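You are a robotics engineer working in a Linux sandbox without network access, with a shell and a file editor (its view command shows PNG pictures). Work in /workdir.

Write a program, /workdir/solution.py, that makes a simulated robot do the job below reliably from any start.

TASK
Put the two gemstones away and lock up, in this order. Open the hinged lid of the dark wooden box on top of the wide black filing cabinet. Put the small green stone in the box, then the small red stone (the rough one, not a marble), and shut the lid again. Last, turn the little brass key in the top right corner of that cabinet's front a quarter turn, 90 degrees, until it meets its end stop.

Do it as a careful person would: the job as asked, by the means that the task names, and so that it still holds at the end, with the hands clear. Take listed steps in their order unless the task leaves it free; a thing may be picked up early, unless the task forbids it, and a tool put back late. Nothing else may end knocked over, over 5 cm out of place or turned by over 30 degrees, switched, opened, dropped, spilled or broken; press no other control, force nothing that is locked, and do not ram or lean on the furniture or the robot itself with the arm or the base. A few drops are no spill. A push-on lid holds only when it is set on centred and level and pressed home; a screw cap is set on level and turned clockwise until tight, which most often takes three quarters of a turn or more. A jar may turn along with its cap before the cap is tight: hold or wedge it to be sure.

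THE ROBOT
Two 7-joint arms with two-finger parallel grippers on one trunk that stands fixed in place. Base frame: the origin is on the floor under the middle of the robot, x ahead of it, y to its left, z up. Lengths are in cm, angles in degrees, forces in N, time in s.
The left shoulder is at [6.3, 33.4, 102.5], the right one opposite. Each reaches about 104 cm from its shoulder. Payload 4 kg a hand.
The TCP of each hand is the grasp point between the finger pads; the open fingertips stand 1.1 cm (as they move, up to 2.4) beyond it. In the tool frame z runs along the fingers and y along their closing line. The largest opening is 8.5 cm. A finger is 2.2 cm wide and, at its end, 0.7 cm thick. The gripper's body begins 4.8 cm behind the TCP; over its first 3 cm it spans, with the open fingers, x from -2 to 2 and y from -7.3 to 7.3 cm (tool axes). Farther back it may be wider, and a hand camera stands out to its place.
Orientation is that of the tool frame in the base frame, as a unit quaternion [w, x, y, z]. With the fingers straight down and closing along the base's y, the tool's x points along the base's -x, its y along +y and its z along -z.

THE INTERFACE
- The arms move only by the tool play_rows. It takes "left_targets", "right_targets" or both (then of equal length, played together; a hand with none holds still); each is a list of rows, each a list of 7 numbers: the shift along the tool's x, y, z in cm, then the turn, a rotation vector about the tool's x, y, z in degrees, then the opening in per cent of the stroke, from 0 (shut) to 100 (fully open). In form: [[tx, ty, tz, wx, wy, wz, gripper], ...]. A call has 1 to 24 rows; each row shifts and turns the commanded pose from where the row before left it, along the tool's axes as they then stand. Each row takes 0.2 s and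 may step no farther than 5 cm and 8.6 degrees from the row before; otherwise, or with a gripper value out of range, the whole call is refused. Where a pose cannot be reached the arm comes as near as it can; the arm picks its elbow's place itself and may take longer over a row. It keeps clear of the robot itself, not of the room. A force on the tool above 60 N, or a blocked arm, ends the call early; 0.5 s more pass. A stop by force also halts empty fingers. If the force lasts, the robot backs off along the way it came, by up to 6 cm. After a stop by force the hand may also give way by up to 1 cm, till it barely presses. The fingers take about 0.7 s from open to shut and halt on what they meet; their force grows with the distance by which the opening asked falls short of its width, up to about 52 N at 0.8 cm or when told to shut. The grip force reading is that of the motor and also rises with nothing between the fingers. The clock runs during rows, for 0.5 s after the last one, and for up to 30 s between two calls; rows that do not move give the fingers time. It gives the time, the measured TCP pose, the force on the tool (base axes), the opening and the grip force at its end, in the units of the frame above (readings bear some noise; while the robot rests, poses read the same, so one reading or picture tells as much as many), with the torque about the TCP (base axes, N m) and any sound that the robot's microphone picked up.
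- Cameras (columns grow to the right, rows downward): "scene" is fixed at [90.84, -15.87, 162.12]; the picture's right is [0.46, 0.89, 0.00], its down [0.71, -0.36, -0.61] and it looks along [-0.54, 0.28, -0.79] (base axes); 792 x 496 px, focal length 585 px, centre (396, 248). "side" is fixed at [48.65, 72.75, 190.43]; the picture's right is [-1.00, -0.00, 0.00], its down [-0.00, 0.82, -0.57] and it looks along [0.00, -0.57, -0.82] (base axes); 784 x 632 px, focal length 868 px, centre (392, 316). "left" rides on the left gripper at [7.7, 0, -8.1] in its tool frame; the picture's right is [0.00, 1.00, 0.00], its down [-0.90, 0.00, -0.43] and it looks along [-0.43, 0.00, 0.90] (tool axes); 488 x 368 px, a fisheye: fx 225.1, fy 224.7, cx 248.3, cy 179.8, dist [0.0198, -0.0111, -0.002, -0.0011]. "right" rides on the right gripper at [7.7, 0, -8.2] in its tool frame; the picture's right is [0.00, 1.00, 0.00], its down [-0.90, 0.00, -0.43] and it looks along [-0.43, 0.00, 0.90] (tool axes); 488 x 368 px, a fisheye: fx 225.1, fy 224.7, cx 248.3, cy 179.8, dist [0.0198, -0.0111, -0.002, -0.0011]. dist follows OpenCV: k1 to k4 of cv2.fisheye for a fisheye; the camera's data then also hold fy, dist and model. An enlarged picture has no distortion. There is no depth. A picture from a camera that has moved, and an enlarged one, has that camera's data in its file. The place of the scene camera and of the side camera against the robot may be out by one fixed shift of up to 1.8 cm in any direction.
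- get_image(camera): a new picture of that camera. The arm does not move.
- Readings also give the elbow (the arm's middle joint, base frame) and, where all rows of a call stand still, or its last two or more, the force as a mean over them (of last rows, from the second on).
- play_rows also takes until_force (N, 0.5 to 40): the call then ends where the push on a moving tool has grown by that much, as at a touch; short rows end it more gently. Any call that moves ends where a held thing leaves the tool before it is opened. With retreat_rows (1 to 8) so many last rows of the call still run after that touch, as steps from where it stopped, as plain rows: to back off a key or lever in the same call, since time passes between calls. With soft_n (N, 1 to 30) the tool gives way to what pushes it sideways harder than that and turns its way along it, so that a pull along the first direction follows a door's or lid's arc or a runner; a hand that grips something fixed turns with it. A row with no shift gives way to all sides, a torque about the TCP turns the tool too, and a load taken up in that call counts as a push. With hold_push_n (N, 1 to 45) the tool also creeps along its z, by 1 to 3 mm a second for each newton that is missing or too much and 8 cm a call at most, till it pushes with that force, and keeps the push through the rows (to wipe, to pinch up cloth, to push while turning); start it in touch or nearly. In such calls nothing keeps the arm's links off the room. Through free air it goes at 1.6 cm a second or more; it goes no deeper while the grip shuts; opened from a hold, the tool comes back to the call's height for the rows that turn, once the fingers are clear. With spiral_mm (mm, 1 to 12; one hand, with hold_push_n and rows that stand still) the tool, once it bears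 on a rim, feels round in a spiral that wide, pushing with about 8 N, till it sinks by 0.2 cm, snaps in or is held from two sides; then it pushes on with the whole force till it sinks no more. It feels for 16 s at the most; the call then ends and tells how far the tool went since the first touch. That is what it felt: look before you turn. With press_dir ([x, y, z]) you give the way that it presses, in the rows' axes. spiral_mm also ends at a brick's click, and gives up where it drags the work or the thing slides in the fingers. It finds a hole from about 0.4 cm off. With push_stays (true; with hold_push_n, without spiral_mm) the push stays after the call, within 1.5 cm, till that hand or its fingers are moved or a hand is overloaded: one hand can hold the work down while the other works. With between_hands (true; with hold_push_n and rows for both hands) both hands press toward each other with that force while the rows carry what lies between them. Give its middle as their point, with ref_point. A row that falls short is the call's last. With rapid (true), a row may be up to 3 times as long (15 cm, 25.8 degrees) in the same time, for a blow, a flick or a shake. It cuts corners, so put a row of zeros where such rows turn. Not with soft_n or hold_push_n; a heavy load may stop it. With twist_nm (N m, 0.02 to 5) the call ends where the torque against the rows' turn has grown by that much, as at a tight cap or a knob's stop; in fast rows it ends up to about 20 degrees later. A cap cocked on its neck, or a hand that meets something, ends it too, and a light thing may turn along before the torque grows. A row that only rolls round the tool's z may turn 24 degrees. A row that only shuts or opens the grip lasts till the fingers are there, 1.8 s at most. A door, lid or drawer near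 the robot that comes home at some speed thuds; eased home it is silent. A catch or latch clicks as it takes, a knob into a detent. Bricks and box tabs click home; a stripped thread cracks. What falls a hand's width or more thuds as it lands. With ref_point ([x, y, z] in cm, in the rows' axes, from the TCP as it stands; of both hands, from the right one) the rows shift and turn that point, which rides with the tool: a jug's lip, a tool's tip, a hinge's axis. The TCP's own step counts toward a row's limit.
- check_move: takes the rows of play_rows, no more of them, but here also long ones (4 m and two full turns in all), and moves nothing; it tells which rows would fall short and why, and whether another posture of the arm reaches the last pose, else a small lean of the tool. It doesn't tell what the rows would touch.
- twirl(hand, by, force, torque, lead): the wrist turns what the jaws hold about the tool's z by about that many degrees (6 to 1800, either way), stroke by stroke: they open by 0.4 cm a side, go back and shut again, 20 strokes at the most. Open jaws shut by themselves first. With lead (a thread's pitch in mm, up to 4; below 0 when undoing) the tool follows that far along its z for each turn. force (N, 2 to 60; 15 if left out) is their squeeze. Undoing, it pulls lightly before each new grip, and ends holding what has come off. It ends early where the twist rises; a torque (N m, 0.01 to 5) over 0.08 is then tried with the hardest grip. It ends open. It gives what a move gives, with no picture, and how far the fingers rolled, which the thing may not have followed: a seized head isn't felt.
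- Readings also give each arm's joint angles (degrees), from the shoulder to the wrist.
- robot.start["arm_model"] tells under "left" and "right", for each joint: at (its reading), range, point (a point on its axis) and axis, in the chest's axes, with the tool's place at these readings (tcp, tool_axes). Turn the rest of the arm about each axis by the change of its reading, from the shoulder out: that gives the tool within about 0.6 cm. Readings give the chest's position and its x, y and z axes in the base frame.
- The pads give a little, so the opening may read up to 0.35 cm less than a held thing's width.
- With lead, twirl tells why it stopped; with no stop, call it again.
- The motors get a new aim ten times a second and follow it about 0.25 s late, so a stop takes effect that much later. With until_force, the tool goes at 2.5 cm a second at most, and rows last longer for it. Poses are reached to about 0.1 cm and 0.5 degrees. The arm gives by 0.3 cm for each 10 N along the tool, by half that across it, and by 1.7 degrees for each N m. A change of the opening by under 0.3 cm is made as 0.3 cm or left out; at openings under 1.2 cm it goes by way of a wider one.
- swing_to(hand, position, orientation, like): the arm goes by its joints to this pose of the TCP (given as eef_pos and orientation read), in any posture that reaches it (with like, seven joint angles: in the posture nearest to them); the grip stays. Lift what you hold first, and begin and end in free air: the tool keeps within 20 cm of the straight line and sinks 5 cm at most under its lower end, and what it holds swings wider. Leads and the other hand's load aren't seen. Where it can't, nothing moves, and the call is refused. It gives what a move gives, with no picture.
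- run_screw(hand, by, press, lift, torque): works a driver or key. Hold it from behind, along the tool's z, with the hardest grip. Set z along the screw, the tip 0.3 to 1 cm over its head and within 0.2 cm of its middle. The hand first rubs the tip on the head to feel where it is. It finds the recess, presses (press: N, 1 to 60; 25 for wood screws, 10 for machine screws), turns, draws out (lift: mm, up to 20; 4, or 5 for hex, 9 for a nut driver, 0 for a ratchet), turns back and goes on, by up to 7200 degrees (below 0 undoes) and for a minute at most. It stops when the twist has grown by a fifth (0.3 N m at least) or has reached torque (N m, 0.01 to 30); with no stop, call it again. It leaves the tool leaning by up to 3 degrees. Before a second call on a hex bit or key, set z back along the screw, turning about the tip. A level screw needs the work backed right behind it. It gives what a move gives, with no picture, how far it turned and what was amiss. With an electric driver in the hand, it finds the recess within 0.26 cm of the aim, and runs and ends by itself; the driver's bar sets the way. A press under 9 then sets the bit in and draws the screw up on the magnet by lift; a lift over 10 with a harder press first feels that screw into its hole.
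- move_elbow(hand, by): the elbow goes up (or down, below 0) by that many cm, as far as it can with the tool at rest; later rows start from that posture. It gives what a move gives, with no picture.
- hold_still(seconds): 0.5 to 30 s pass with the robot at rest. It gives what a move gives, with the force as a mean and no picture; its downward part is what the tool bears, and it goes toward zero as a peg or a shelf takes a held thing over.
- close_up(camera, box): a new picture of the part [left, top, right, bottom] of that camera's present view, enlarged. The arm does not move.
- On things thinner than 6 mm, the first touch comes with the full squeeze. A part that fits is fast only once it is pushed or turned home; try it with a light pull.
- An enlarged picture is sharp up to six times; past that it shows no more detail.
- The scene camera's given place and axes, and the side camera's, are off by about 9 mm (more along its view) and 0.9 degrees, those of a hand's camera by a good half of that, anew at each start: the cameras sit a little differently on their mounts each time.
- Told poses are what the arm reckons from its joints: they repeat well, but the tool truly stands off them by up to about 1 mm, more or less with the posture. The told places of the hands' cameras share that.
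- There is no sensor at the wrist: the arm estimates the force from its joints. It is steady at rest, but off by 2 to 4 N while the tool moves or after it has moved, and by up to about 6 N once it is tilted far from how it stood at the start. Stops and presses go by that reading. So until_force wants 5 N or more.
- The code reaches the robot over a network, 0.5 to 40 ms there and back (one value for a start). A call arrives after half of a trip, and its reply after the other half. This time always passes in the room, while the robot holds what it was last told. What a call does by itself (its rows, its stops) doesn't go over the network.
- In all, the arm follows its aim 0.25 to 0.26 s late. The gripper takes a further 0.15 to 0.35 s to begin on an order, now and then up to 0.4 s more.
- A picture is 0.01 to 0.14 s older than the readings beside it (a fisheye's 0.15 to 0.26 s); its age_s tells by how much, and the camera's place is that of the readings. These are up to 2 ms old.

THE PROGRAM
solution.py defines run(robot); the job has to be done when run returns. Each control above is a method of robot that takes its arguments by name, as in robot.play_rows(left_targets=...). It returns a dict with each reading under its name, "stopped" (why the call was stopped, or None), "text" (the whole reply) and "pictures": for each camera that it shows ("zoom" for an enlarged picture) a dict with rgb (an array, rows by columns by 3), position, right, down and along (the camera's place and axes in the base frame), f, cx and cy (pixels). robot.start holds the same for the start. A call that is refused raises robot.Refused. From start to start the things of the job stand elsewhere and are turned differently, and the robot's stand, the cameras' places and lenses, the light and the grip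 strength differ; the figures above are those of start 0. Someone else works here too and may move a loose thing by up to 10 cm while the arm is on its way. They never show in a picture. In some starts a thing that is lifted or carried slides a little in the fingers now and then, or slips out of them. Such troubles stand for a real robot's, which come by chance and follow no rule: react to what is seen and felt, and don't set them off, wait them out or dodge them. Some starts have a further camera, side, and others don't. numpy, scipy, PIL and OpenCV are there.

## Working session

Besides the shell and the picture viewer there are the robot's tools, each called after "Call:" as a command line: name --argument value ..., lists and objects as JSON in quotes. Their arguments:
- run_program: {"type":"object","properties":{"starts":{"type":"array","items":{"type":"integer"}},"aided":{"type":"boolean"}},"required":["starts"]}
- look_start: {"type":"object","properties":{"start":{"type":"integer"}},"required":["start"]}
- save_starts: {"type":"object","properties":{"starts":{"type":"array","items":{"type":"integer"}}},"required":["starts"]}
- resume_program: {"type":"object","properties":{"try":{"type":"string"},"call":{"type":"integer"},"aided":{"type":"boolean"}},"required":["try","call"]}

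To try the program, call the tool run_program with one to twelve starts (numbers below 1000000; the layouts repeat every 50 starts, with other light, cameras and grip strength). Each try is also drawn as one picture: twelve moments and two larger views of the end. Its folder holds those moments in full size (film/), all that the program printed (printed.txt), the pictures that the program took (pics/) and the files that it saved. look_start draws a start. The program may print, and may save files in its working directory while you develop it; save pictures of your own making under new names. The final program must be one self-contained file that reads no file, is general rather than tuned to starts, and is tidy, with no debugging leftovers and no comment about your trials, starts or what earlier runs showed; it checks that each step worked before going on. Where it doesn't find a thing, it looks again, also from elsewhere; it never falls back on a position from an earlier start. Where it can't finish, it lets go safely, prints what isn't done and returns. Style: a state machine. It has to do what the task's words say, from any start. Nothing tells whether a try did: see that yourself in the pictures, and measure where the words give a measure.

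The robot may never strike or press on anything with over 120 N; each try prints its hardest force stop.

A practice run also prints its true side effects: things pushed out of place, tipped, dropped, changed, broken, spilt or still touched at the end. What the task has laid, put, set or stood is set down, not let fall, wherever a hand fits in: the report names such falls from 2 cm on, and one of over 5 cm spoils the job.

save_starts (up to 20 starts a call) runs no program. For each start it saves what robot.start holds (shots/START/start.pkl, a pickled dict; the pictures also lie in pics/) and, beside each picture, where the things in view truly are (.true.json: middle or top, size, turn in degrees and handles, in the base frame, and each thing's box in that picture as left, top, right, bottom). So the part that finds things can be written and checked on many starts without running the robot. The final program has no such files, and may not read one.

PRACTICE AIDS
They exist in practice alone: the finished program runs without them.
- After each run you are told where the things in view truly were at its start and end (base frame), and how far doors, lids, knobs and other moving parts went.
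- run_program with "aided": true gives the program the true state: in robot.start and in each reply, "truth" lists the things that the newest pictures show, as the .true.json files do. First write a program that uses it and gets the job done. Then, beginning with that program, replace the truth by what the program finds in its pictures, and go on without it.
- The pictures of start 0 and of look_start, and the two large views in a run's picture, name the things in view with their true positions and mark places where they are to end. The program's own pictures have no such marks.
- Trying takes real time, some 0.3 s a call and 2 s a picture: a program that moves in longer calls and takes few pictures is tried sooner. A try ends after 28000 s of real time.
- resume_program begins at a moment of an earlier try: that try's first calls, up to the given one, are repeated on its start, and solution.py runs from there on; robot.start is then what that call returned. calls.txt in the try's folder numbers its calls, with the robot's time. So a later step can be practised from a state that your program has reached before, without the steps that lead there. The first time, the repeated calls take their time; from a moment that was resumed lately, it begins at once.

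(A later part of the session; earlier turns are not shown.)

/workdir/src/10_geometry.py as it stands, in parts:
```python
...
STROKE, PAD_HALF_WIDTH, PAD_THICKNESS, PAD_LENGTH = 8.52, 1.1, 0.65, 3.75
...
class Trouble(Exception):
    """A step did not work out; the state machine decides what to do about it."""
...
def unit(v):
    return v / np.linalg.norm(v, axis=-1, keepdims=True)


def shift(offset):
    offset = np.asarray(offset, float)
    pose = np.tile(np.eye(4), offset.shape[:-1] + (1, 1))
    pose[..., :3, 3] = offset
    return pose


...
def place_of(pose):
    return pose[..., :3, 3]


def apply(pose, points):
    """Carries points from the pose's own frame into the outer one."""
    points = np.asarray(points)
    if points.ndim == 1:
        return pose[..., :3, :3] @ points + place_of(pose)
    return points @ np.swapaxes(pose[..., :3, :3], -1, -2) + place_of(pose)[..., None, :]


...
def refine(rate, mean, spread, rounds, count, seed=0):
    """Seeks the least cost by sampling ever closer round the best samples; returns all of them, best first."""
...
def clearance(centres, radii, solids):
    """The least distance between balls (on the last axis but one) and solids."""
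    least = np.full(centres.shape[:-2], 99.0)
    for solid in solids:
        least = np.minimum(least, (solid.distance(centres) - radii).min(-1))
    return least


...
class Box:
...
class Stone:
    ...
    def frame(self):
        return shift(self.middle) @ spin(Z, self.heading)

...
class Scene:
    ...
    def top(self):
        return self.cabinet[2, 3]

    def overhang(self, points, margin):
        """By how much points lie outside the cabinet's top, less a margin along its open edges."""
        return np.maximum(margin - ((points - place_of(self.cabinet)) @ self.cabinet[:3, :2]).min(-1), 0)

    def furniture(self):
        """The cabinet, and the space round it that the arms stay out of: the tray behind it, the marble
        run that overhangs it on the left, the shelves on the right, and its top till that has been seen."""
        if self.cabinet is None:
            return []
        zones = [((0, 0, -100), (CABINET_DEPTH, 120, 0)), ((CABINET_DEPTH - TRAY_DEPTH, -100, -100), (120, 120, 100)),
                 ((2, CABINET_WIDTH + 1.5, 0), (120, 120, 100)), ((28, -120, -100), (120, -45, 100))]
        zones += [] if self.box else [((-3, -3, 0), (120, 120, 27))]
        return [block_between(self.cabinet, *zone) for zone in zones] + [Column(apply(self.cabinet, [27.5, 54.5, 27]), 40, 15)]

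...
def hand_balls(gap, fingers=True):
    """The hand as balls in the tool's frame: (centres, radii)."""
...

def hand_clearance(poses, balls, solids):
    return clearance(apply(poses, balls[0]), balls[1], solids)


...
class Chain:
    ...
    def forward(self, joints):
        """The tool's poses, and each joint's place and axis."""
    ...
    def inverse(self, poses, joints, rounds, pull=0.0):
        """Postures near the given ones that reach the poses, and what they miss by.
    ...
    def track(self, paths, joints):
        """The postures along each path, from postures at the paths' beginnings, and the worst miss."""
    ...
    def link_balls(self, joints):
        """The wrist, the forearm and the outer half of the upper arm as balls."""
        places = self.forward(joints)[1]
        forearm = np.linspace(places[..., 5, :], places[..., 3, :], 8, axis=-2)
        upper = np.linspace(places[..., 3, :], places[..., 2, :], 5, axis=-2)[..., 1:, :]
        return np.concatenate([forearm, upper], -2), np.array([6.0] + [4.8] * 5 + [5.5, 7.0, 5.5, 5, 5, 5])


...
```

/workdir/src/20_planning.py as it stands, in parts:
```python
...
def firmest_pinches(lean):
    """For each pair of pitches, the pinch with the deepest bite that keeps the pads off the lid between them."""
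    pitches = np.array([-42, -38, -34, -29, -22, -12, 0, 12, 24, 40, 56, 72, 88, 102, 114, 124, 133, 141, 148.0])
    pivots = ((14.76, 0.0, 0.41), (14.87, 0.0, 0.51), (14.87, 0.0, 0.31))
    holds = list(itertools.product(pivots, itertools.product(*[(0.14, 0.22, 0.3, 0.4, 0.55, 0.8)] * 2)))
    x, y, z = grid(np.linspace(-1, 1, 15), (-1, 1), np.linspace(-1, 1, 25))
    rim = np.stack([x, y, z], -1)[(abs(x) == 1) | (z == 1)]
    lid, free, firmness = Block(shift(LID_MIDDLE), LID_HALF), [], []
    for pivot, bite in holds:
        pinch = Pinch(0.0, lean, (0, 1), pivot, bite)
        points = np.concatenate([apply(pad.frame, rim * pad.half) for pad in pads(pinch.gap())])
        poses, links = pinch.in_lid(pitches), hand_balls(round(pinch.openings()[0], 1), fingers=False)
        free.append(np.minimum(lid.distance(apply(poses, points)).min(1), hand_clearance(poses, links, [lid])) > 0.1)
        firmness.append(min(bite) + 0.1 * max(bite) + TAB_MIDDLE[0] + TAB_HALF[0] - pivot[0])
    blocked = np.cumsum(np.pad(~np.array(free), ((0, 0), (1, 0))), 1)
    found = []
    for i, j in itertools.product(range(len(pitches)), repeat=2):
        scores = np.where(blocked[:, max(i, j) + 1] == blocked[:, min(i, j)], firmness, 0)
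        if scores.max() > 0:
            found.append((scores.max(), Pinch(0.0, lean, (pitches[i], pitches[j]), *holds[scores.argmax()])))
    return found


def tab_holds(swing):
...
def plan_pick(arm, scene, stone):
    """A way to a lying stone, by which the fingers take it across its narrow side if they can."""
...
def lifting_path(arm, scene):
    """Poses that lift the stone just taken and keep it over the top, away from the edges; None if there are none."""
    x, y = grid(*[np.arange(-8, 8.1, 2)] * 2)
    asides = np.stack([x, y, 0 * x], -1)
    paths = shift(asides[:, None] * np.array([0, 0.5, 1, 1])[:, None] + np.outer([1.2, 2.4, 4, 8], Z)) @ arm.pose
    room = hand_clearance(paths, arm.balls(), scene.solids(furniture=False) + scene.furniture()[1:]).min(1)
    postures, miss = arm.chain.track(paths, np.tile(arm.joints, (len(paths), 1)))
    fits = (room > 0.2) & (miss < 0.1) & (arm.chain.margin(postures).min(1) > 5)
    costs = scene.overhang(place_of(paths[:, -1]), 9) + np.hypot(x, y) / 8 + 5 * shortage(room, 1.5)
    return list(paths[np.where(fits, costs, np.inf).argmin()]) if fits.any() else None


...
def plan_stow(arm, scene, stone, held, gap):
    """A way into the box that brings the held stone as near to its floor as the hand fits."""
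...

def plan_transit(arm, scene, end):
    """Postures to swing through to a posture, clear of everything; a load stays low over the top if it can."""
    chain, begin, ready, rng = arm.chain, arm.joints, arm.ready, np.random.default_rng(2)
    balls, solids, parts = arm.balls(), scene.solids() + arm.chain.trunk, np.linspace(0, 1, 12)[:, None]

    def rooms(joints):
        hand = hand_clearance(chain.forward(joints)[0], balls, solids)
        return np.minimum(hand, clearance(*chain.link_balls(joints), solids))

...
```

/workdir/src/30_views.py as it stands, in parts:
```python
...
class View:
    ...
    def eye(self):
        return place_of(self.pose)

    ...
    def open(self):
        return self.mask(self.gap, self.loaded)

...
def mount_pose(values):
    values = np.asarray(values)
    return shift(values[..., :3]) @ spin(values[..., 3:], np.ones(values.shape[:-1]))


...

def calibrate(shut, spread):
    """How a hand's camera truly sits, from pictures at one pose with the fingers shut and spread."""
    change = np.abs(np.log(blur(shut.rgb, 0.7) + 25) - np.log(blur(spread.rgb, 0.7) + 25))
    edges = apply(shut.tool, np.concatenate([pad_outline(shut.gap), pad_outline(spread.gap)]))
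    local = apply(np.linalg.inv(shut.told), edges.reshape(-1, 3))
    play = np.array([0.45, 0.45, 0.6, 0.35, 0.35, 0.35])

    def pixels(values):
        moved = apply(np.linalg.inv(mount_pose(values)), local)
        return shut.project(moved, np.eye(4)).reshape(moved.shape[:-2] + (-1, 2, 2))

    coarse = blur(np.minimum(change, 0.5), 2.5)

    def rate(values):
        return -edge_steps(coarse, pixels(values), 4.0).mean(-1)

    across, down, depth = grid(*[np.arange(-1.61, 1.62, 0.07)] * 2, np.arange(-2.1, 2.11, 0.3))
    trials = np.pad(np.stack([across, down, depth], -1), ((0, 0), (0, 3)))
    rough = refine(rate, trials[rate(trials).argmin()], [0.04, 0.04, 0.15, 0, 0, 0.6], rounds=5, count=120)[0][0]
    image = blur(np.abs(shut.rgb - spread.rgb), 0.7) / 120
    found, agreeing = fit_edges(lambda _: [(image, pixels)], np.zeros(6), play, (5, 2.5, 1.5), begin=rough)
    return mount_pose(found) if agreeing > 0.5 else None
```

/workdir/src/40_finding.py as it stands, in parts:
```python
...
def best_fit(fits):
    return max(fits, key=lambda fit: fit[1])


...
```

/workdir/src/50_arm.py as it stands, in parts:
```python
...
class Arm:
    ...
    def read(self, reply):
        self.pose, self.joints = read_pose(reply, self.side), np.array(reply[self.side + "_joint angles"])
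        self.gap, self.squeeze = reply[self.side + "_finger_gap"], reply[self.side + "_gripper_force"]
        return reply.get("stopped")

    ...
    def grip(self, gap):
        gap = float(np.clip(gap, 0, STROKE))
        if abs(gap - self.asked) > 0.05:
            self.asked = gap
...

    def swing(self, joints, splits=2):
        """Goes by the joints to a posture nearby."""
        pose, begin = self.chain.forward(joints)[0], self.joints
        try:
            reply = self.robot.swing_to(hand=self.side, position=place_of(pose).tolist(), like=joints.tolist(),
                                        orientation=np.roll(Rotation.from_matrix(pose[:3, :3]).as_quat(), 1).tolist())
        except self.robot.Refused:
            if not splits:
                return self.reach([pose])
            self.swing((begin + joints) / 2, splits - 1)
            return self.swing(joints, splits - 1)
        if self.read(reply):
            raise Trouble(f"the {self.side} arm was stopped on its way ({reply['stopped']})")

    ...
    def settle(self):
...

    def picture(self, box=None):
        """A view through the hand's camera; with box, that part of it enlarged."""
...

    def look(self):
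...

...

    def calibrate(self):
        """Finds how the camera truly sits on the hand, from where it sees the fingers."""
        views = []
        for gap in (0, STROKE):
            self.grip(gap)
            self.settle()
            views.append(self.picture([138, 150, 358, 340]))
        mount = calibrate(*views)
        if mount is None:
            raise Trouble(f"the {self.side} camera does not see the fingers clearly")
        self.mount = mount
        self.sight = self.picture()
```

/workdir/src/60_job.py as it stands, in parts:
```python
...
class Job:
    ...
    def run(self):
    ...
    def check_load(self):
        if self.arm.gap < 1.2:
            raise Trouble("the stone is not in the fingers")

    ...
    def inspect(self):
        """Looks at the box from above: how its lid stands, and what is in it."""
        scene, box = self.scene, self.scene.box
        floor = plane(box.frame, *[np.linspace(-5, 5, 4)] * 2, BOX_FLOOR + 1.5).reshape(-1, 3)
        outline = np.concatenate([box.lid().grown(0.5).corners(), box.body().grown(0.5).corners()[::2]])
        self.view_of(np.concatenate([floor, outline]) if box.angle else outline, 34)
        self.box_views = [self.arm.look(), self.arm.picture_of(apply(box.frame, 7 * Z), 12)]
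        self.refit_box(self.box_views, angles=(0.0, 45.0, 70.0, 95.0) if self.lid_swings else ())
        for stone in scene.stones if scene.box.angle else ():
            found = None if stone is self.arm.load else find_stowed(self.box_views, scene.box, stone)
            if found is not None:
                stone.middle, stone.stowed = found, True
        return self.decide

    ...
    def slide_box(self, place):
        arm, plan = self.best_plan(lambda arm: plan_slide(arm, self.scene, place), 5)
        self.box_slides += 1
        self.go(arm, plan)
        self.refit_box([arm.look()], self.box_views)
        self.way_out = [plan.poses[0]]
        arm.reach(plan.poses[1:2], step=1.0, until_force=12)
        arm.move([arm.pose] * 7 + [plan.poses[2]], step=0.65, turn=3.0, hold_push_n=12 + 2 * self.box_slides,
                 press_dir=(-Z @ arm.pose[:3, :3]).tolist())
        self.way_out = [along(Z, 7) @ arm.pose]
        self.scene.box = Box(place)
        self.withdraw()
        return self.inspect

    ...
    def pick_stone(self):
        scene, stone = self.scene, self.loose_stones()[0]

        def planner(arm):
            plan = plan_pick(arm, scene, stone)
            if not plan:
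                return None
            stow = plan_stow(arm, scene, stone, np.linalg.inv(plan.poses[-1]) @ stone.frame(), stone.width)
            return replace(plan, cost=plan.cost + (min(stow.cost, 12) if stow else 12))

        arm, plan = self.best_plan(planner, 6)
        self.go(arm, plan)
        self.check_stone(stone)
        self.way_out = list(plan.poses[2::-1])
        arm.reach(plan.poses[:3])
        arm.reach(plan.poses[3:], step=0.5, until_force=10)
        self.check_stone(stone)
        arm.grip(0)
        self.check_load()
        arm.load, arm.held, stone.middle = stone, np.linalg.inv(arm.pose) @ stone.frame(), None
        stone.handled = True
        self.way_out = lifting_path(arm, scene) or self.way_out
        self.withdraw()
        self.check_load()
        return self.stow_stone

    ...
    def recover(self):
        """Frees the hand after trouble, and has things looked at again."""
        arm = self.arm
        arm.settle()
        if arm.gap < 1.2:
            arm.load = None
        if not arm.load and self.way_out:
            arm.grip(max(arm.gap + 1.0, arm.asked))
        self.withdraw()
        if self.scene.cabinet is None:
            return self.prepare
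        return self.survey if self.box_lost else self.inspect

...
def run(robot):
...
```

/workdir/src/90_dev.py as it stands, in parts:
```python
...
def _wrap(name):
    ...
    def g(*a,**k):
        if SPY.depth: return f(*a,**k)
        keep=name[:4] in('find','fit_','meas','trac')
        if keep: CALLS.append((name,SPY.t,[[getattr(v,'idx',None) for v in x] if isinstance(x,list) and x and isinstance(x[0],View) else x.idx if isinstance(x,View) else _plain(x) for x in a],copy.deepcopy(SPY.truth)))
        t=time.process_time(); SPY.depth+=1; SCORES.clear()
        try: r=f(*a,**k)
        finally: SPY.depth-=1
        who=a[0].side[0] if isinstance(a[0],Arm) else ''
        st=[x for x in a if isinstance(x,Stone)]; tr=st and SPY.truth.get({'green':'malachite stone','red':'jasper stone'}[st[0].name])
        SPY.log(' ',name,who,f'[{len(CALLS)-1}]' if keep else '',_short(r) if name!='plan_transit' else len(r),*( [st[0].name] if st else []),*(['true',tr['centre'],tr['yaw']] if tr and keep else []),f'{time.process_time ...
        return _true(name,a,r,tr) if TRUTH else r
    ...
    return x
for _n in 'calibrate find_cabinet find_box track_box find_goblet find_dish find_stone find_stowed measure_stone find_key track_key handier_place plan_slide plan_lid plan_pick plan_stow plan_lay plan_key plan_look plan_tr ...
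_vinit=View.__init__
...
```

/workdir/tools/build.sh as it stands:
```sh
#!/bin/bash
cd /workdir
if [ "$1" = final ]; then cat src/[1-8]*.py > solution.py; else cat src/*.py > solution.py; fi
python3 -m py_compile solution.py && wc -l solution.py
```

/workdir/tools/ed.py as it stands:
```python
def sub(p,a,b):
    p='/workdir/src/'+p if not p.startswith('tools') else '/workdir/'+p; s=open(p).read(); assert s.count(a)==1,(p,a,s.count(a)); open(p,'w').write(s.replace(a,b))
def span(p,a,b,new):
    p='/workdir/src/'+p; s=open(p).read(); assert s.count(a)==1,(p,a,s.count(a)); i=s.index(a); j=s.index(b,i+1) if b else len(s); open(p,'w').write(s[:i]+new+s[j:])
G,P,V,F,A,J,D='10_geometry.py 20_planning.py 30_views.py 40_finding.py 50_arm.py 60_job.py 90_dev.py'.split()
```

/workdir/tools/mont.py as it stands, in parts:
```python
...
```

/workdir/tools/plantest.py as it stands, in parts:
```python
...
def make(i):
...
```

```bash
cd /workdir; cp -r src /tmp/src_before_carry; cat > /tmp/e.py <<'E'
exec(open('/workdir/tools/ed.py').read())
span(P,"def plan_transit(",None,'''def low_vias(chain, begin, end, top, rate):
    """Postures between two others, sought by where they put the tool: low over the top, to either side or straight."""
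    ends = place_of(chain.forward(np.array([begin, end]))[0])
    aside, parts = unit(np.cross(ends[1] - ends[0], Z) + 1e-6 * X), np.array([0.3, 0.6, 0.85])

    def vias(values):
        values = values.reshape(-1, 4)
        joints = begin + values[:, 3:].clip(0, 1) * (end - begin)
        poses = chain.forward(joints)[0]
        poses[:, :3, 3] = values[:, :3]
        return chain.inverse(poses, joints, 4)[0].reshape(-1, len(parts), 7)

    guesses = []
    for bow, last in itertools.product((0, 8, -8, 16, -16), (16, 30)):
        places = ends[0] + np.outer(parts, ends[1] - ends[0]) + np.outer([0.8, 1, 0.6], bow * aside)
        places[:, 2] = top + np.array([0.3, 0.6, 1]) * last
        guesses.append(np.column_stack([places, parts]).ravel())
    guesses = np.array(guesses)[np.argsort(rate(vias(np.array(guesses))))[:2]]
    found = [refine(lambda values: rate(vias(values)), guess, [4, 4, 3, 0.15] * len(parts), rounds=7, count=64)[0][0]
             for guess in guesses]
    return vias(np.array(found))


def plan_transit(arm, scene, end):
    """Postures to swing through to a posture, clear of everything; a load is kept where a fall would do least harm."""
    chain, begin, rng = arm.chain, arm.joints, np.random.default_rng(2)
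    balls, solids, parts = arm.balls(), scene.solids() + arm.chain.trunk, np.linspace(0, 1, 11)[1:, None]

    def rooms(joints):
        hand = hand_clearance(chain.forward(joints)[0], balls, solids)
        return np.minimum(hand, clearance(*chain.link_balls(joints), solids))

    def rate(vias):
        routes = np.array([[begin, *some, end] for some in vias])
        joints = (routes[:, :-1, None] + parts * np.diff(routes, axis=1)[:, :, None]).reshape(len(routes), -1, 7)
        joints = np.concatenate([routes[:, :1], joints], 1)
        tool = place_of(chain.forward(joints)[0])
        from_ends = [np.abs(joints - posture).max(-1) for posture in (begin, end)]
        wanted = np.minimum.reduce([np.full(joints.shape[:2], 2.5)] + [r + d / 8 for r, d in zip(at_ends, from_ends)])
        lack = np.maximum(wanted - rooms(joints), 0).max(1)
        steps = np.linalg.norm(np.diff(tool, axis=1), axis=-1) / 10 + np.abs(np.diff(joints, axis=1)).max(-1) / 60
        return lack, (steps * (1 + (scene.peril(tool[:, 1:]) if arm.load else 0))).sum(1) + (20 if arm.load else 8) * lack

    at_ends = rooms(np.array([begin, end])) - 0.1
    mean, spread = np.linspace(begin, end, 4)[1:3], np.full((2, 7), 14.0)
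    (lack,), (cost,) = rate([mean])
    routes = [(cost - 0.5, lack, [])]
    if arm.load:
        vias = low_vias(chain, begin, end, scene.top(), lambda vias: rate(vias)[1])
        routes += zip(*rate(vias)[::-1], vias)
    for count in range(12):
        _, lack, best = min(routes, key=lambda route: route[0])
        if lack < (0.3 if arm.load or count > 3 else 1e-9):
            break
        vias = mean + spread * rng.standard_normal((36, 2, 7))
        if count == 0:
            homeward = np.array([1, 1, 1, 1, 0.5, 0.5, 0]) * (arm.ready - mean)
            vias = 0.4 * vias + 0.6 * mean + rng.uniform(0, 1, (36, 1, 1)) * homeward
        vias = np.clip(vias, chain.limits[:, 0] + 10, chain.limits[:, 1] - 10)
        lacks, costs = rate(vias)
        elite = vias[np.argsort(costs)[:6]]
        mean, spread = elite.mean(0), 0.5 * spread + 0.5 * elite.std(0)
        routes += zip(costs, lacks, vias)
    if lack > 1.5:
        raise Trouble("no clear way for the arm")
    return [*best, end]
''')
sub(G,'''    def furniture(self):
''','''    def peril(self, points):
        """How bad it would be to lose a stone at these points: the higher, the farther it may roll, over an
        edge or in among the goblet and the dish."""
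        height = np.maximum(points[..., 2] - self.top(), 0)
        below, roll = points - (height - 1)[..., None] * Z, 5 + 0.6 * height
        room = clearance(below[..., None, :], 0.0, itertools.chain(*self.clutter.values()))
        return height / 5 + (self.overhang(points, roll) + np.maximum(roll - room, 0)) / 3

    def furniture(self):
''')
sub(P,"np.outer([1.2, 2.4, 4, 8], Z)","np.outer([1.2, 2, 3, 4.5], Z)")
sub(A,'''    def swing(self, joints''','''    def take_hold(self):
        """Shuts the fingers on a thing, then eases them to a moderate squeeze."""
        self.grip(0)
        if self.gap > 1.2:
            self.grip(self.gap - 0.1)

    def holds_something(self):
        return self.gap > 1.2 and (self.squeeze > 5 or self.gap > self.asked + 0.12)

    def swing(self, joints''')
span(A,"    def calibrate(self):",None,'''    def calibrate(self):
        """Finds how the camera truly sits on the hand, from where it sees the fingers. Where they do not
        stand out well, the hand rolls to see them against something else."""
        fits = []
        for roll in (40, -80, 40):
            views = []
            for gap in (0, STROKE):
                self.grip(gap)
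                self.settle()
                views.append(self.picture([134, 146, 362, 340]))
            fits.append(fit_mount(*views))
            if fits[-1][1] > 0.7:
                break
            self.swing(self.joints + roll * np.eye(7)[6])
        if len(fits) == 2 or (len(fits) == 3 and fits[-1][1] > 0.7):
            self.swing(self.ready)
        mount, agreeing = best_fit(fits)
        if agreeing < 0.5:
            raise Trouble(f"the {self.side} camera does not see the fingers clearly")
        self.mount = mount
        self.sight = self.look()
''')
sub(A,'''        for roll in (40, -80, 40):
            views = []
''','''        for roll in (0, 40, -40):
            self.swing(self.ready + roll * np.eye(7)[6])
            views = []
''')
sub(A,'''            self.swing(self.joints + roll * np.eye(7)[6])
        if len(fits) == 2 or (len(fits) == 3 and fits[-1][1] > 0.7):
            self.swing(self.ready)
''','''        self.swing(self.ready)
''')
sub(A,'''        pose, begin = self.chain.forward(joints)[0], self.joints
''','''        pose, begin = self.chain.forward(joints)[0], self.joints
        if np.abs(joints - begin).max() < 1.5:
            return None
''')
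sub(V,'''def calibrate(shut, spread):
    """How a hand's camera truly sits, from pictures at one pose with the fingers shut and spread."""''','''def fit_mount(shut, spread):
    """How a hand's camera truly sits, from pictures at one pose with the fingers shut and spread, and the
    share of the pads' edges that agree."""''')
sub(V,"np.arange(-2.1, 2.11, 0.3)","np.arange(-2.4, 2.71, 0.3)")
sub(V,"return mount_pose(found) if agreeing > 0.5 else None","return mount_pose(found), agreeing")
sub(D,"'calibrate find_cabinet","'fit_mount find_cabinet")
sub(D,"keep=name[:4] in('find','fit_','meas','trac')","keep=name[:4] in('find','meas','trac')")
sub(J,"if self.arm.gap < 1.2:\n            raise","if not self.arm.holds_something():\n            raise")
sub(J,"        arm.grip(0)\n        self.check_load()","        arm.take_hold()\n        self.check_load()")
sub(J,"        if arm.gap < 1.2:\n            arm.load = None","        if not arm.holds_something():\n            arm.load = None")
sub(J,"angles=(0.0, 45.0, 70.0, 95.0) if self.lid_swings else ())","angles=(0.0, 45.0, 70.0, 95.0) if self.lid_swings else (0.0,))")
sub(J,"        self.scene.box = Box(place)\n","        self.scene.box = Box(shift(0.25 * (place_of(self.scene.box.frame) - place_of(place))) @ place)\n")
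E
python3 /tmp/e.py
cat > tools/carrytest.py <<'E'
exec(open('/workdir/tools/plantest.py').read().split("if __name__")[0])
def carry_(i):
    job,sc=make(i); sc.box.angle=97.; out=[]; paths=[]
    for st in sc.stones:
        a=job.right; a.load=None; a.joints=a.ready; p=plan_pick(a,sc,st)
        if not p: out.append('-'); continue
        a.joints=a.chain.track(p.poses[None],p.joints[None])[0][0,-1]; a.pose=p.poses[-1]; a.gap=a.asked=st.width
        a.load,a.held=st,np.linalg.inv(p.poses[-1])@st.frame(); keep=st.middle; st.middle=None
        lp=lifting_path(a,sc) or list(p.poses[2::-1])
        a.joints=a.chain.track(np.array(lp)[None],a.joints[None])[0][0,-1]; a.pose=lp[-1]
        q=plan_stow(a,sc,st,a.held,a.gap)
        if not q: out.append('s-'); continue
        t=time.time()
        try: r=np.array([a.joints,*plan_transit(a,sc,q.joints)])
        except Trouble: out.append('NOWAY'); continue
        t=time.time()-t
        js=np.concatenate([np.linspace(u,v,20) for u,v in zip(r,r[1:])]); T=a.chain.forward(js)[0]; pl=place_of(T)
        ds=np.linalg.norm(np.diff(pl,axis=0),axis=1); room=hand_clearance(T,a.balls(),sc.solids())
        out.append(f'n{len(r)-1} L{ds.sum():3.0f} zmax{pl[:,2].max()-72:3.0f} zmean{(pl[1:,2]*ds).sum()/ds.sum()-72:3.0f} over{sc.overhang(pl,5).max():.0f} room{room.min():.1f} dq{np.abs(np.diff(r,axis=0)).max(1).sum():4.0f} t{t:.0f}')
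        st.middle=apply(q.poses[-1],place_of(a.held))
    return f'{i:2d} '+' | '.join(out)
if __name__=='__main__':
    import multiprocessing as mp
    for l in mp.Pool(2).imap(carry_,[int(x) for x in sys.argv[1:]] or range(40)): print(l,flush=True)
E
OMP_NUM_THREADS=1 timeout 560 python3 tools/carrytest.py
```

```text
 0 n4 L 50 zmax 17 zmean 12 over13 room2.4 dq 110 t6 | n3 L 48 zmax 26 zmean 21 over0 room1.4 dq  62 t7
 1 n4 L 29 zmax 21 zmean 16 over0 room3.6 dq  38 t5 | n4 L 34 zmax 18 zmean 13 over0 room1.9 dq  52 t6
 2 n4 L 24 zmax 20 zmean 16 over0 room3.1 dq  70 t6 | n4 L 37 zmax 18 zmean 13 over0 room2.6 dq  82 t6
 3 n4 L 31 zmax 19 zmean 15 over0 room3.0 dq  65 t6 | n4 L 30 zmax 21 zmean 14 over2 room3.4 dq  65 t5
 4 n4 L 32 zmax 23 zmean 16 over0 room2.1 dq  67 t6 | n4 L 40 zmax 18 zmean 11 over0 room2.6 dq 114 t5
 5 n4 L 43 zmax 18 zmean 11 over0 room2.4 dq 138 t5 | n4 L 40 zmax 21 zmean 14 over0 room2.8 dq 129 t7
 6 n4 L 55 zmax 19 zmean 13 over11 room1.4 dq 128 t5 | n3 L 33 zmax 23 zmean 18 over0 room1.9 dq  45 t7
 7 n4 L 27 zmax 20 zmean 15 over0 room3.4 dq  76 t6 | n4 L 28 zmax 18 zmean 13 over0 room1.4 dq  42 t6
 8 n4 L 23 zmax 18 zmean 14 over0 room2.5 dq  31 t6 | n4 L 30 zmax 18 zmean 13 over0 room1.3 dq  82 t5
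 9 n4 L 22 zmax 18 zmean 14 over0 room2.2 dq  23 t5 | n4 L 32 zmax 23 zmean 16 over0 room2.5 dq  50 t6
10 n4 L 29 zmax 19 zmean 14 over0 room3.0 dq  65 t6 | n4 L 27 zmax 20 zmean 15 over1 room1.7 dq  94 t6
11 n4 L 61 zmax 18 zmean 12 over19 room3.0 dq 122 t5 | n4 L 58 zmax 18 zmean 11 over18 room2.5 dq 182 t6
12 n4 L 33 zmax 26 zmean 18 over0 room2.7 dq  40 t5 | n4 L 30 zmax 19 zmean 15 over0 room3.4 dq  64 t5
13 n4 L 32 zmax 17 zmean 13 over0 room2.9 dq  34 t5 | n4 L 28 zmax 22 zmean 15 over0 room2.5 dq  45 t5
14 n4 L 66 zmax 33 zmean 20 over4 room0.9 dq 129 t5 | s-
15 n4 L 50 zmax 18 zmean 13 over14 room2.5 dq 111 t5 | n4 L 57 zmax 20 zmean 11 over19 room1.8 dq 133 t6
16 n4 L 33 zmax 18 zmean 12 over0 room2.7 dq  51 t6 | n4 L 31 zmax 19 zmean 14 over0 room2.3 dq  88 t6
17 n3 L 31 zmax 19 zmean 16 over0 room2.4 dq  42 t6 | n3 L 42 zmax 22 zmean 16 over2 room0.8 dq  64 t6
18 n4 L 35 zmax 18 zmean 13 over0 room2.7 dq 164 t6 | n4 L 36 zmax 19 zmean 12 over0 room2.7 dq  73 t6
19 n4 L 31 zmax 18 zmean 13 over0 room2.6 dq  42 t5 | -
20 n3 L 52 zmax 22 zmean 19 over0 room2.5 dq  92 t6 | n4 L 36 zmax 18 zmean 14 over0 room1.7 dq  53 t6
21 n4 L 23 zmax 18 zmean 14 over0 room2.6 dq  47 t5 | n4 L 42 zmax 19 zmean 13 over0 room2.7 dq  69 t6
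22 n4 L 30 zmax 20 zmean 15 over0 room1.3 dq  59 t5 | n4 L 35 zmax 19 zmean 16 over1 room2.6 dq 118 t6
23 n4 L 26 zmax 18 zmean 13 over0 room2.5 dq  65 t5 | n3 L 46 zmax 24 zmean 18 over3 room1.7 dq  84 t6
24 n4 L 24 zmax 18 zmean 14 over0 room2.7 dq  94 t5 | n4 L 39 zmax 18 zmean 14 over0 room1.9 dq  56 t5
25 n4 L 28 zmax 19 zmean 14 over0 room2.6 dq  62 t5 | n4 L 31 zmax 19 zmean 14 over0 room2.9 dq  60 t5
26 n3 L 63 zmax 31 zmean 20 over4 room1.2 dq  86 t6 | n4 L 59 zmax 33 zmean 21 over0 room1.7 dq  96 t6
27 n4 L 44 zmax 18 zmean 11 over2 room2.9 dq 102 t6 | n4 L 42 zmax 18 zmean 12 over6 room2.2 dq 247 t6
28 n4 L 29 zmax 22 zmean 16 over0 room1.3 dq  33 t6 | n4 L 46 zmax 18 zmean 11 over0 room2.5 dq 133 t5
29 n4 L 36 zmax 21 zmean 14 over4 room2.8 dq  69 t6 | n4 L 31 zmax 20 zmean 15 over0 room2.3 dq  53 t6
30 n4 L 33 zmax 18 zmean 15 over2 room3.5 dq 129 t6 | n4 L 32 zmax 18 zmean 14 over5 room2.4 dq  72 t5
31 n4 L 29 zmax 17 zmean 13 over0 room2.6 dq  75 t5 | n4 L 31 zmax 19 zmean 14 over0 room2.8 dq  54 t6
32 n4 L 30 zmax 20 zmean 14 over0 room2.0 dq  68 t6 | -
33 n4 L 29 zmax 18 zmean 14 over0 room2.3 dq  74 t5 | n4 L 36 zmax 19 zmean 16 over0 room2.6 dq 112 t6
34 n4 L 32 zmax 21 zmean 15 over0 room2.6 dq  90 t6 | n4 L 29 zmax 23 zmean 16 over0 room2.6 dq  63 t6
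35 n4 L 43 zmax 17 zmean 11 over0 room1.5 dq 111 t6 | n4 L 22 zmax 18 zmean 14 over0 room1.0 dq 132 t6
36 n4 L 36 zmax 17 zmean 11 over7 room1.5 dq  86 t6 | n4 L 38 zmax 18 zmean 12 over2 room1.7 dq 114 t6
37 n4 L 38 zmax 18 zmean 12 over0 room2.7 dq  70 t5 | n4 L 28 zmax 18 zmean 15 over0 room2.5 dq  67 t5
38 n4 L 25 zmax 18 zmean 14 over0 room2.8 dq  69 t5 | n4 L 30 zmax 18 zmean 13 over0 room2.4 dq 156 t6
39 n4 L 33 zmax 19 zmean 14 over0 room2.2 dq  63 t5 | n4 L 30 zmax 19 zmean 13 over0 room2.6 dq 125 t5
```

```bash
cd /workdir; cat > /tmp/e.py <<'E'
exec(open('/workdir/tools/ed.py').read())
sub(G,"        return height / 5 + (self.overhang(points, roll) + np.maximum(roll - room, 0)) / 3\n","        return height / 5 + 25 * (self.overhang(points, roll) / (roll + 3)) ** 2 + 10 * np.maximum(1 - room / roll, 0) ** 2\n")
E
python3 /tmp/e.py; cat > /tmp/p.py <<'E'
exec(open('/workdir/tools/carrytest.py').read().rsplit("if __name__",1)[0])
import cProfile,pstats
cProfile.run('print(carry_(1))','/tmp/prof'); pstats.Stats('/tmp/prof').sort_stats('tottime').print_stats(10)
print(len(hand_balls(3.0)[0]))
E
OMP_NUM_THREADS=1 python3 /tmp/p.py | cut -c1-150
```

```text
 1 n4 L 29 zmax 20 zmean 16 over0 room3.2 dq  33 t5 | n4 L 35 zmax 17 zmean 13 over0 room1.9 dq  58 t5
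Sun Jan  3 00:35:09 2027    /tmp/prof

         428640 function calls (428616 primitive calls) in 12.657 seconds

   Ordered by: internal time
   List reduced from 388 to 10 due to restriction <10>

   ncalls  tottime  percall  cumtime  percall filename:lineno(function)
     1580    2.715    0.002    4.052    0.003 /workdir/src/10_geometry.py:174(distance)
      168    2.159    0.013    2.176    0.013 /workdir/src/10_geometry.py:189(distance)
    12908    1.475    0.000    1.475    0.000 {method 'reduce' of 'numpy.ufunc' objects}
    11164    1.473    0.000    1.473    0.000 /workdir/src/10_geometry.py:115(<genexpr>)
     1472    1.090    0.001    1.093    0.001 /workdir/src/10_geometry.py:124(local)
     1198    0.720    0.001    3.418    0.003 /workdir/src/10_geometry.py:130(distance)
     3322    0.673    0.000    3.485    0.001 /workdir/src/10_geometry.py:113(outside)
      836    0.493    0.001    0.672    0.001 /workdir/src/10_geometry.py:388(forward)
     6778    0.427    0.000    0.432    0.000 /workdir/src/10_geometry.py:69(apply)
      582    0.355    0.001   11.097    0.019 /workdir/src/10_geometry.py:198(clearance)


153
```

```bash
cd /workdir; cat > /tmp/e.py <<'E'
exec(open('/workdir/tools/ed.py').read())
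sub(G,'''def hand_clearance(''','''def fewer_balls(centres, radii, cell=3.2):
    """Larger balls that each enclose those within one cell of a lattice."""
    groups = np.unique(np.round(centres / cell), axis=0, return_inverse=True)[1].ravel()
    members = [groups == group for group in np.unique(groups)]
    middles = np.array([(centres[some].min(0) + centres[some].max(0)) / 2 for some in members])
    reaches = np.linalg.norm(centres - middles[groups], axis=1) + radii
    return middles, np.array([reaches[some].max() for some in members])


def hand_clearance(''')
sub(P,"balls, solids, parts = arm.balls(), scene","balls, solids, parts = fewer_balls(*arm.balls()), scene")
sub(P,"np.full(joints.shape[:2], 2.5)","np.full(joints.shape[:2], 2.2)")
E
python3 /tmp/e.py; python3 - <<'E'
exec(open('/workdir/tools/dev.py').read())
for g in (3.0,8.5):
    c,r=fewer_balls(*hand_balls(g)); print(len(c),r)
E
OMP_NUM_THREADS=1 timeout 560 python3 tools/carrytest.py 0 6 11 14 15 17 26 27 29 30 36 23
```

```text
31 [1.6  1.96 1.2  1.2  2.12 1.37 1.77 2.87 2.76 2.   1.16 4.6  4.6  4.   4.   2.74 1.77 2.87 2.76 2.   1.16 2.12 1.37 1.2  0.8  1.2  1.9  2.9  1.27 2.77 1.9 ]
33 [1.6  1.96 1.2  1.2  1.47 2.37 2.32 1.11 2.09 2.6  2.22 1.53 4.6  4.6  4.   4.   2.72 2.09 2.6  2.22 1.53 1.47 2.37 2.32 1.11 1.2  0.8  1.2  1.9  2.9  1.27 2.77 1.9 ]
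 0 NOWAY | n3 L 52 zmax 30 zmean 23 over0 room1.3 dq  73 t2
 6 n3 L 45 zmax 19 zmean 13 over2 room1.1 dq  79 t2 | n3 L 35 zmax 20 zmean 16 over0 room1.9 dq  46 t2
11 n3 L 70 zmax 34 zmean 24 over0 room2.7 dq  69 t1 | n3 L 57 zmax 33 zmean 23 over0 room2.8 dq 114 t2
14 n3 L 52 zmax 27 zmean 20 over1 room0.9 dq 110 t2 | s-
15 n3 L 64 zmax 38 zmean 26 over1 room3.3 dq  91 t2 | n3 L 63 zmax 33 zmean 23 over0 room1.5 dq 110 t2
17 n3 L 29 zmax 18 zmean 14 over0 room2.6 dq  51 t2 | n3 L 41 zmax 19 zmean 16 over0 room0.8 dq  77 t1
26 n3 L 55 zmax 30 zmean 21 over0 room1.2 dq  85 t2 | n3 L 51 zmax 30 zmean 22 over0 room1.8 dq  54 t2
27 n4 L 43 zmax 18 zmean 11 over0 room2.4 dq 101 t1 | n4 L 46 zmax 19 zmean 11 over4 room2.1 dq 244 t2
29 n4 L 29 zmax 21 zmean 15 over0 room2.6 dq  46 t1 | n4 L 33 zmax 20 zmean 15 over0 room2.3 dq  50 t1
30 n4 L 31 zmax 21 zmean 15 over0 room2.6 dq 114 t1 | n4 L 29 zmax 18 zmean 14 over0 room2.3 dq  72 t1
36 n4 L 30 zmax 17 zmean 12 over4 room1.5 dq  79 t2 | n4 L 37 zmax 18 zmean 11 over2 room1.7 dq 105 t2
23 n4 L 29 zmax 23 zmean 17 over0 room2.5 dq  87 t1 | n3 L 30 zmax 18 zmean 14 over0 room1.7 dq  99 t2
```

```bash
cd /workdir; cat > /tmp/e.py <<'E'
exec(open('/workdir/tools/ed.py').read())
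span(P,"    guesses = []\n","    return vias(np.array(found))",'''    found = []
    for heights in ((6, 10, 16), (18, 28, 28)):
        places = (ends[0] + np.outer(parts, ends[1] - ends[0])) * [1, 1, 0] + np.outer(np.add(heights, top), Z)
        guesses = np.array([np.column_stack([places + np.outer([0.8, 1, 0.6], bow * aside), parts]).ravel()
                            for bow in range(-18, 19, 6)])
        found.append(refine(lambda values: rate(vias(values)), guesses[rate(vias(guesses)).argmin()],
                            [4, 4, 3, 0.15] * len(parts), rounds=9, count=80)[0][0])
''')
span(P,"    routes = [(cost - 0.5, lack, [])]",None,'''    routes = [(cost - 0.5, lack, [])]
    if arm.load:
        vias = low_vias(chain, begin, end, scene.top(), lambda vias: rate(vias)[1])
        routes += zip(*rate(vias)[::-1], vias)
    for count in range(13):
        _, lack, best = min(routes, key=lambda route: (route[1] > 1.2, route[0]))
        if count == 12 or lack < (0.3 if arm.load or count > 3 else 1e-9):
            break
        vias = mean + spread * rng.standard_normal((48, 2, 7))
        if count == 0:
            homeward = np.array([1, 1, 1, 1, 0.5, 0.5, 0]) * (arm.ready - mean)
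            vias = 0.4 * vias + 0.6 * mean + rng.uniform(0, 1, (48, 1, 1)) * homeward
        vias = np.clip(vias, chain.limits[:, 0] + 10, chain.limits[:, 1] - 10)
        lacks, costs = rate(vias)
        elite = vias[np.argsort(costs)[:6]]
        mean, spread = elite.mean(0), 0.5 * spread + 0.5 * elite.std(0)
        routes += zip(costs, lacks, vias)
    if lack > 1.2:
        raise Trouble("no clear way for the arm")
    return [*best, end]
''')
sub(P,"(20 if arm.load else 8) * lack","(60 if arm.load else 8) * lack")
E
python3 /tmp/e.py; OMP_NUM_THREADS=1 timeout 560 python3 tools/carrytest.py
```

```text
 0 n4 L 57 zmax 35 zmean 24 over1 room2.9 dq 101 t2 | n4 L 58 zmax 32 zmean 23 over4 room1.8 dq  86 t2
 1 n4 L 24 zmax 17 zmean 14 over0 room2.3 dq  38 t2 | n4 L 39 zmax 17 zmean 12 over0 room1.9 dq  84 t2
 2 n4 L 23 zmax 18 zmean 13 over0 room2.6 dq  61 t2 | n4 L 27 zmax 22 zmean 17 over0 room3.0 dq  63 t2
 3 n4 L 27 zmax 16 zmean 12 over0 room2.3 dq  49 t2 | n4 L 28 zmax 20 zmean 15 over2 room3.4 dq  51 t2
 4 n4 L 32 zmax 18 zmean 13 over0 room2.1 dq  71 t2 | n4 L 42 zmax 19 zmean 12 over0 room2.4 dq 111 t2
 5 n4 L 39 zmax 18 zmean 12 over0 room2.4 dq 138 t2 | n4 L 37 zmax 19 zmean 13 over0 room2.2 dq 115 t2
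 6 n4 L 60 zmax 33 zmean 23 over10 room1.4 dq  90 t2 | n3 L 59 zmax 34 zmean 24 over0 room1.9 dq  51 t2
 7 n4 L 28 zmax 18 zmean 15 over0 room3.6 dq  58 t2 | n4 L 31 zmax 21 zmean 16 over0 room1.4 dq  42 t2
 8 n4 L 35 zmax 18 zmean 15 over0 room2.4 dq  38 t2 | n4 L 30 zmax 20 zmean 14 over0 room1.3 dq  60 t2
 9 n4 L 23 zmax 18 zmean 14 over0 room2.2 dq  26 t3 | n4 L 29 zmax 20 zmean 15 over0 room2.6 dq  38 t2
10 n4 L 28 zmax 18 zmean 15 over0 room3.0 dq  65 t2 | n4 L 27 zmax 18 zmean 13 over1 room1.7 dq  93 t2
11 n4 L 62 zmax 34 zmean 22 over3 room2.7 dq  70 t2 | n4 L 59 zmax 36 zmean 25 over5 room3.3 dq 118 t2
12 n4 L 24 zmax 17 zmean 15 over0 room2.7 dq  17 t2 | n4 L 33 zmax 21 zmean 15 over0 room3.4 dq  65 t2
13 n4 L 33 zmax 17 zmean 12 over0 room2.5 dq  36 t2 | n4 L 26 zmax 19 zmean 16 over0 room3.4 dq  42 t2
14 n4 L 51 zmax 29 zmean 22 over1 room0.9 dq 110 t2 | s-
15 n4 L 55 zmax 29 zmean 22 over11 room2.4 dq  88 t2 | n4 L 57 zmax 33 zmean 23 over7 room1.8 dq 122 t2
16 n4 L 33 zmax 18 zmean 12 over0 room2.6 dq  51 t2 | n4 L 27 zmax 18 zmean 14 over0 room2.3 dq 122 t2
17 n4 L 37 zmax 22 zmean 18 over0 room2.6 dq  63 t2 | n4 L 55 zmax 34 zmean 24 over6 room0.7 dq  78 t2
18 n4 L 26 zmax 18 zmean 14 over0 room2.5 dq 131 t2 | n4 L 35 zmax 19 zmean 11 over0 room2.5 dq  71 t2
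19 n4 L 30 zmax 18 zmean 13 over0 room2.4 dq  56 t2 | -
20 n4 L 54 zmax 33 zmean 23 over5 room2.7 dq  79 t2 | n4 L 31 zmax 18 zmean 14 over0 room1.7 dq  51 t2
21 n4 L 23 zmax 18 zmean 14 over0 room2.7 dq  48 t2 | n4 L 43 zmax 19 zmean 12 over0 room2.3 dq  72 t2
22 n4 L 28 zmax 18 zmean 14 over0 room1.3 dq  53 t2 | n4 L 31 zmax 23 zmean 17 over0 room2.3 dq 118 t2
23 n4 L 29 zmax 18 zmean 12 over0 room2.4 dq  56 t2 | n4 L 59 zmax 33 zmean 24 over5 room1.7 dq  93 t2
24 n4 L 23 zmax 18 zmean 13 over0 room2.5 dq 100 t2 | n4 L 36 zmax 18 zmean 12 over0 room1.9 dq  39 t2
25 n4 L 27 zmax 19 zmean 14 over0 room3.6 dq  60 t2 | n4 L 37 zmax 18 zmean 13 over0 room2.9 dq  92 t2
26 n3 L 54 zmax 33 zmean 24 over0 room1.2 dq  83 t3 | n4 L 56 zmax 32 zmean 24 over0 room1.8 dq  73 t2
27 n4 L 41 zmax 18 zmean 13 over0 room2.3 dq 105 t2 | n4 L 42 zmax 18 zmean 11 over5 room2.2 dq 244 t2
28 n4 L 24 zmax 17 zmean 13 over0 room1.3 dq  29 t2 | n4 L 42 zmax 18 zmean 11 over0 room2.4 dq 132 t2
29 n4 L 25 zmax 18 zmean 15 over0 room2.3 dq  62 t2 | n4 L 30 zmax 19 zmean 14 over0 room2.3 dq  37 t2
30 n4 L 36 zmax 18 zmean 13 over0 room2.4 dq 141 t2 | n4 L 30 zmax 19 zmean 16 over0 room3.3 dq  78 t2
31 n4 L 31 zmax 22 zmean 16 over0 room3.6 dq  74 t2 | n4 L 29 zmax 23 zmean 18 over0 room2.8 dq  34 t2
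32 n4 L 30 zmax 17 zmean 14 over0 room2.0 dq  70 t2 | -
33 n4 L 22 zmax 18 zmean 14 over0 room2.3 dq  41 t2 | n4 L 40 zmax 21 zmean 17 over0 room2.5 dq 122 t2
34 n4 L 34 zmax 20 zmean 17 over0 room3.1 dq 107 t2 | n4 L 28 zmax 23 zmean 17 over0 room2.6 dq  56 t3
35 n4 L 42 zmax 17 zmean 11 over0 room1.5 dq  93 t2 | n4 L 21 zmax 18 zmean 14 over0 room1.0 dq 130 t2
36 n4 L 32 zmax 21 zmean 16 over4 room1.5 dq  52 t2 | n4 L 44 zmax 18 zmean 11 over5 room1.7 dq 117 t2
37 n4 L 31 zmax 18 zmean 13 over0 room2.5 dq  68 t2 | n4 L 29 zmax 19 zmean 14 over0 room2.5 dq  61 t2
38 n4 L 30 zmax 17 zmean 13 over0 room2.5 dq  60 t2 | n4 L 35 zmax 18 zmean 13 over0 room2.4 dq 152 t2
39 n4 L 31 zmax 17 zmean 13 over0 room2.2 dq  61 t2 | n4 L 30 zmax 19 zmean 16 over0 room2.7 dq 107 t2
```

```bash
cd /workdir
tools/build.sh; python3 -c "import ast;ast.parse(open('solution.py').read())"; python3 -m pyflakes solution.py 2>/dev/null | head
```

```text
2160 solution.py
```

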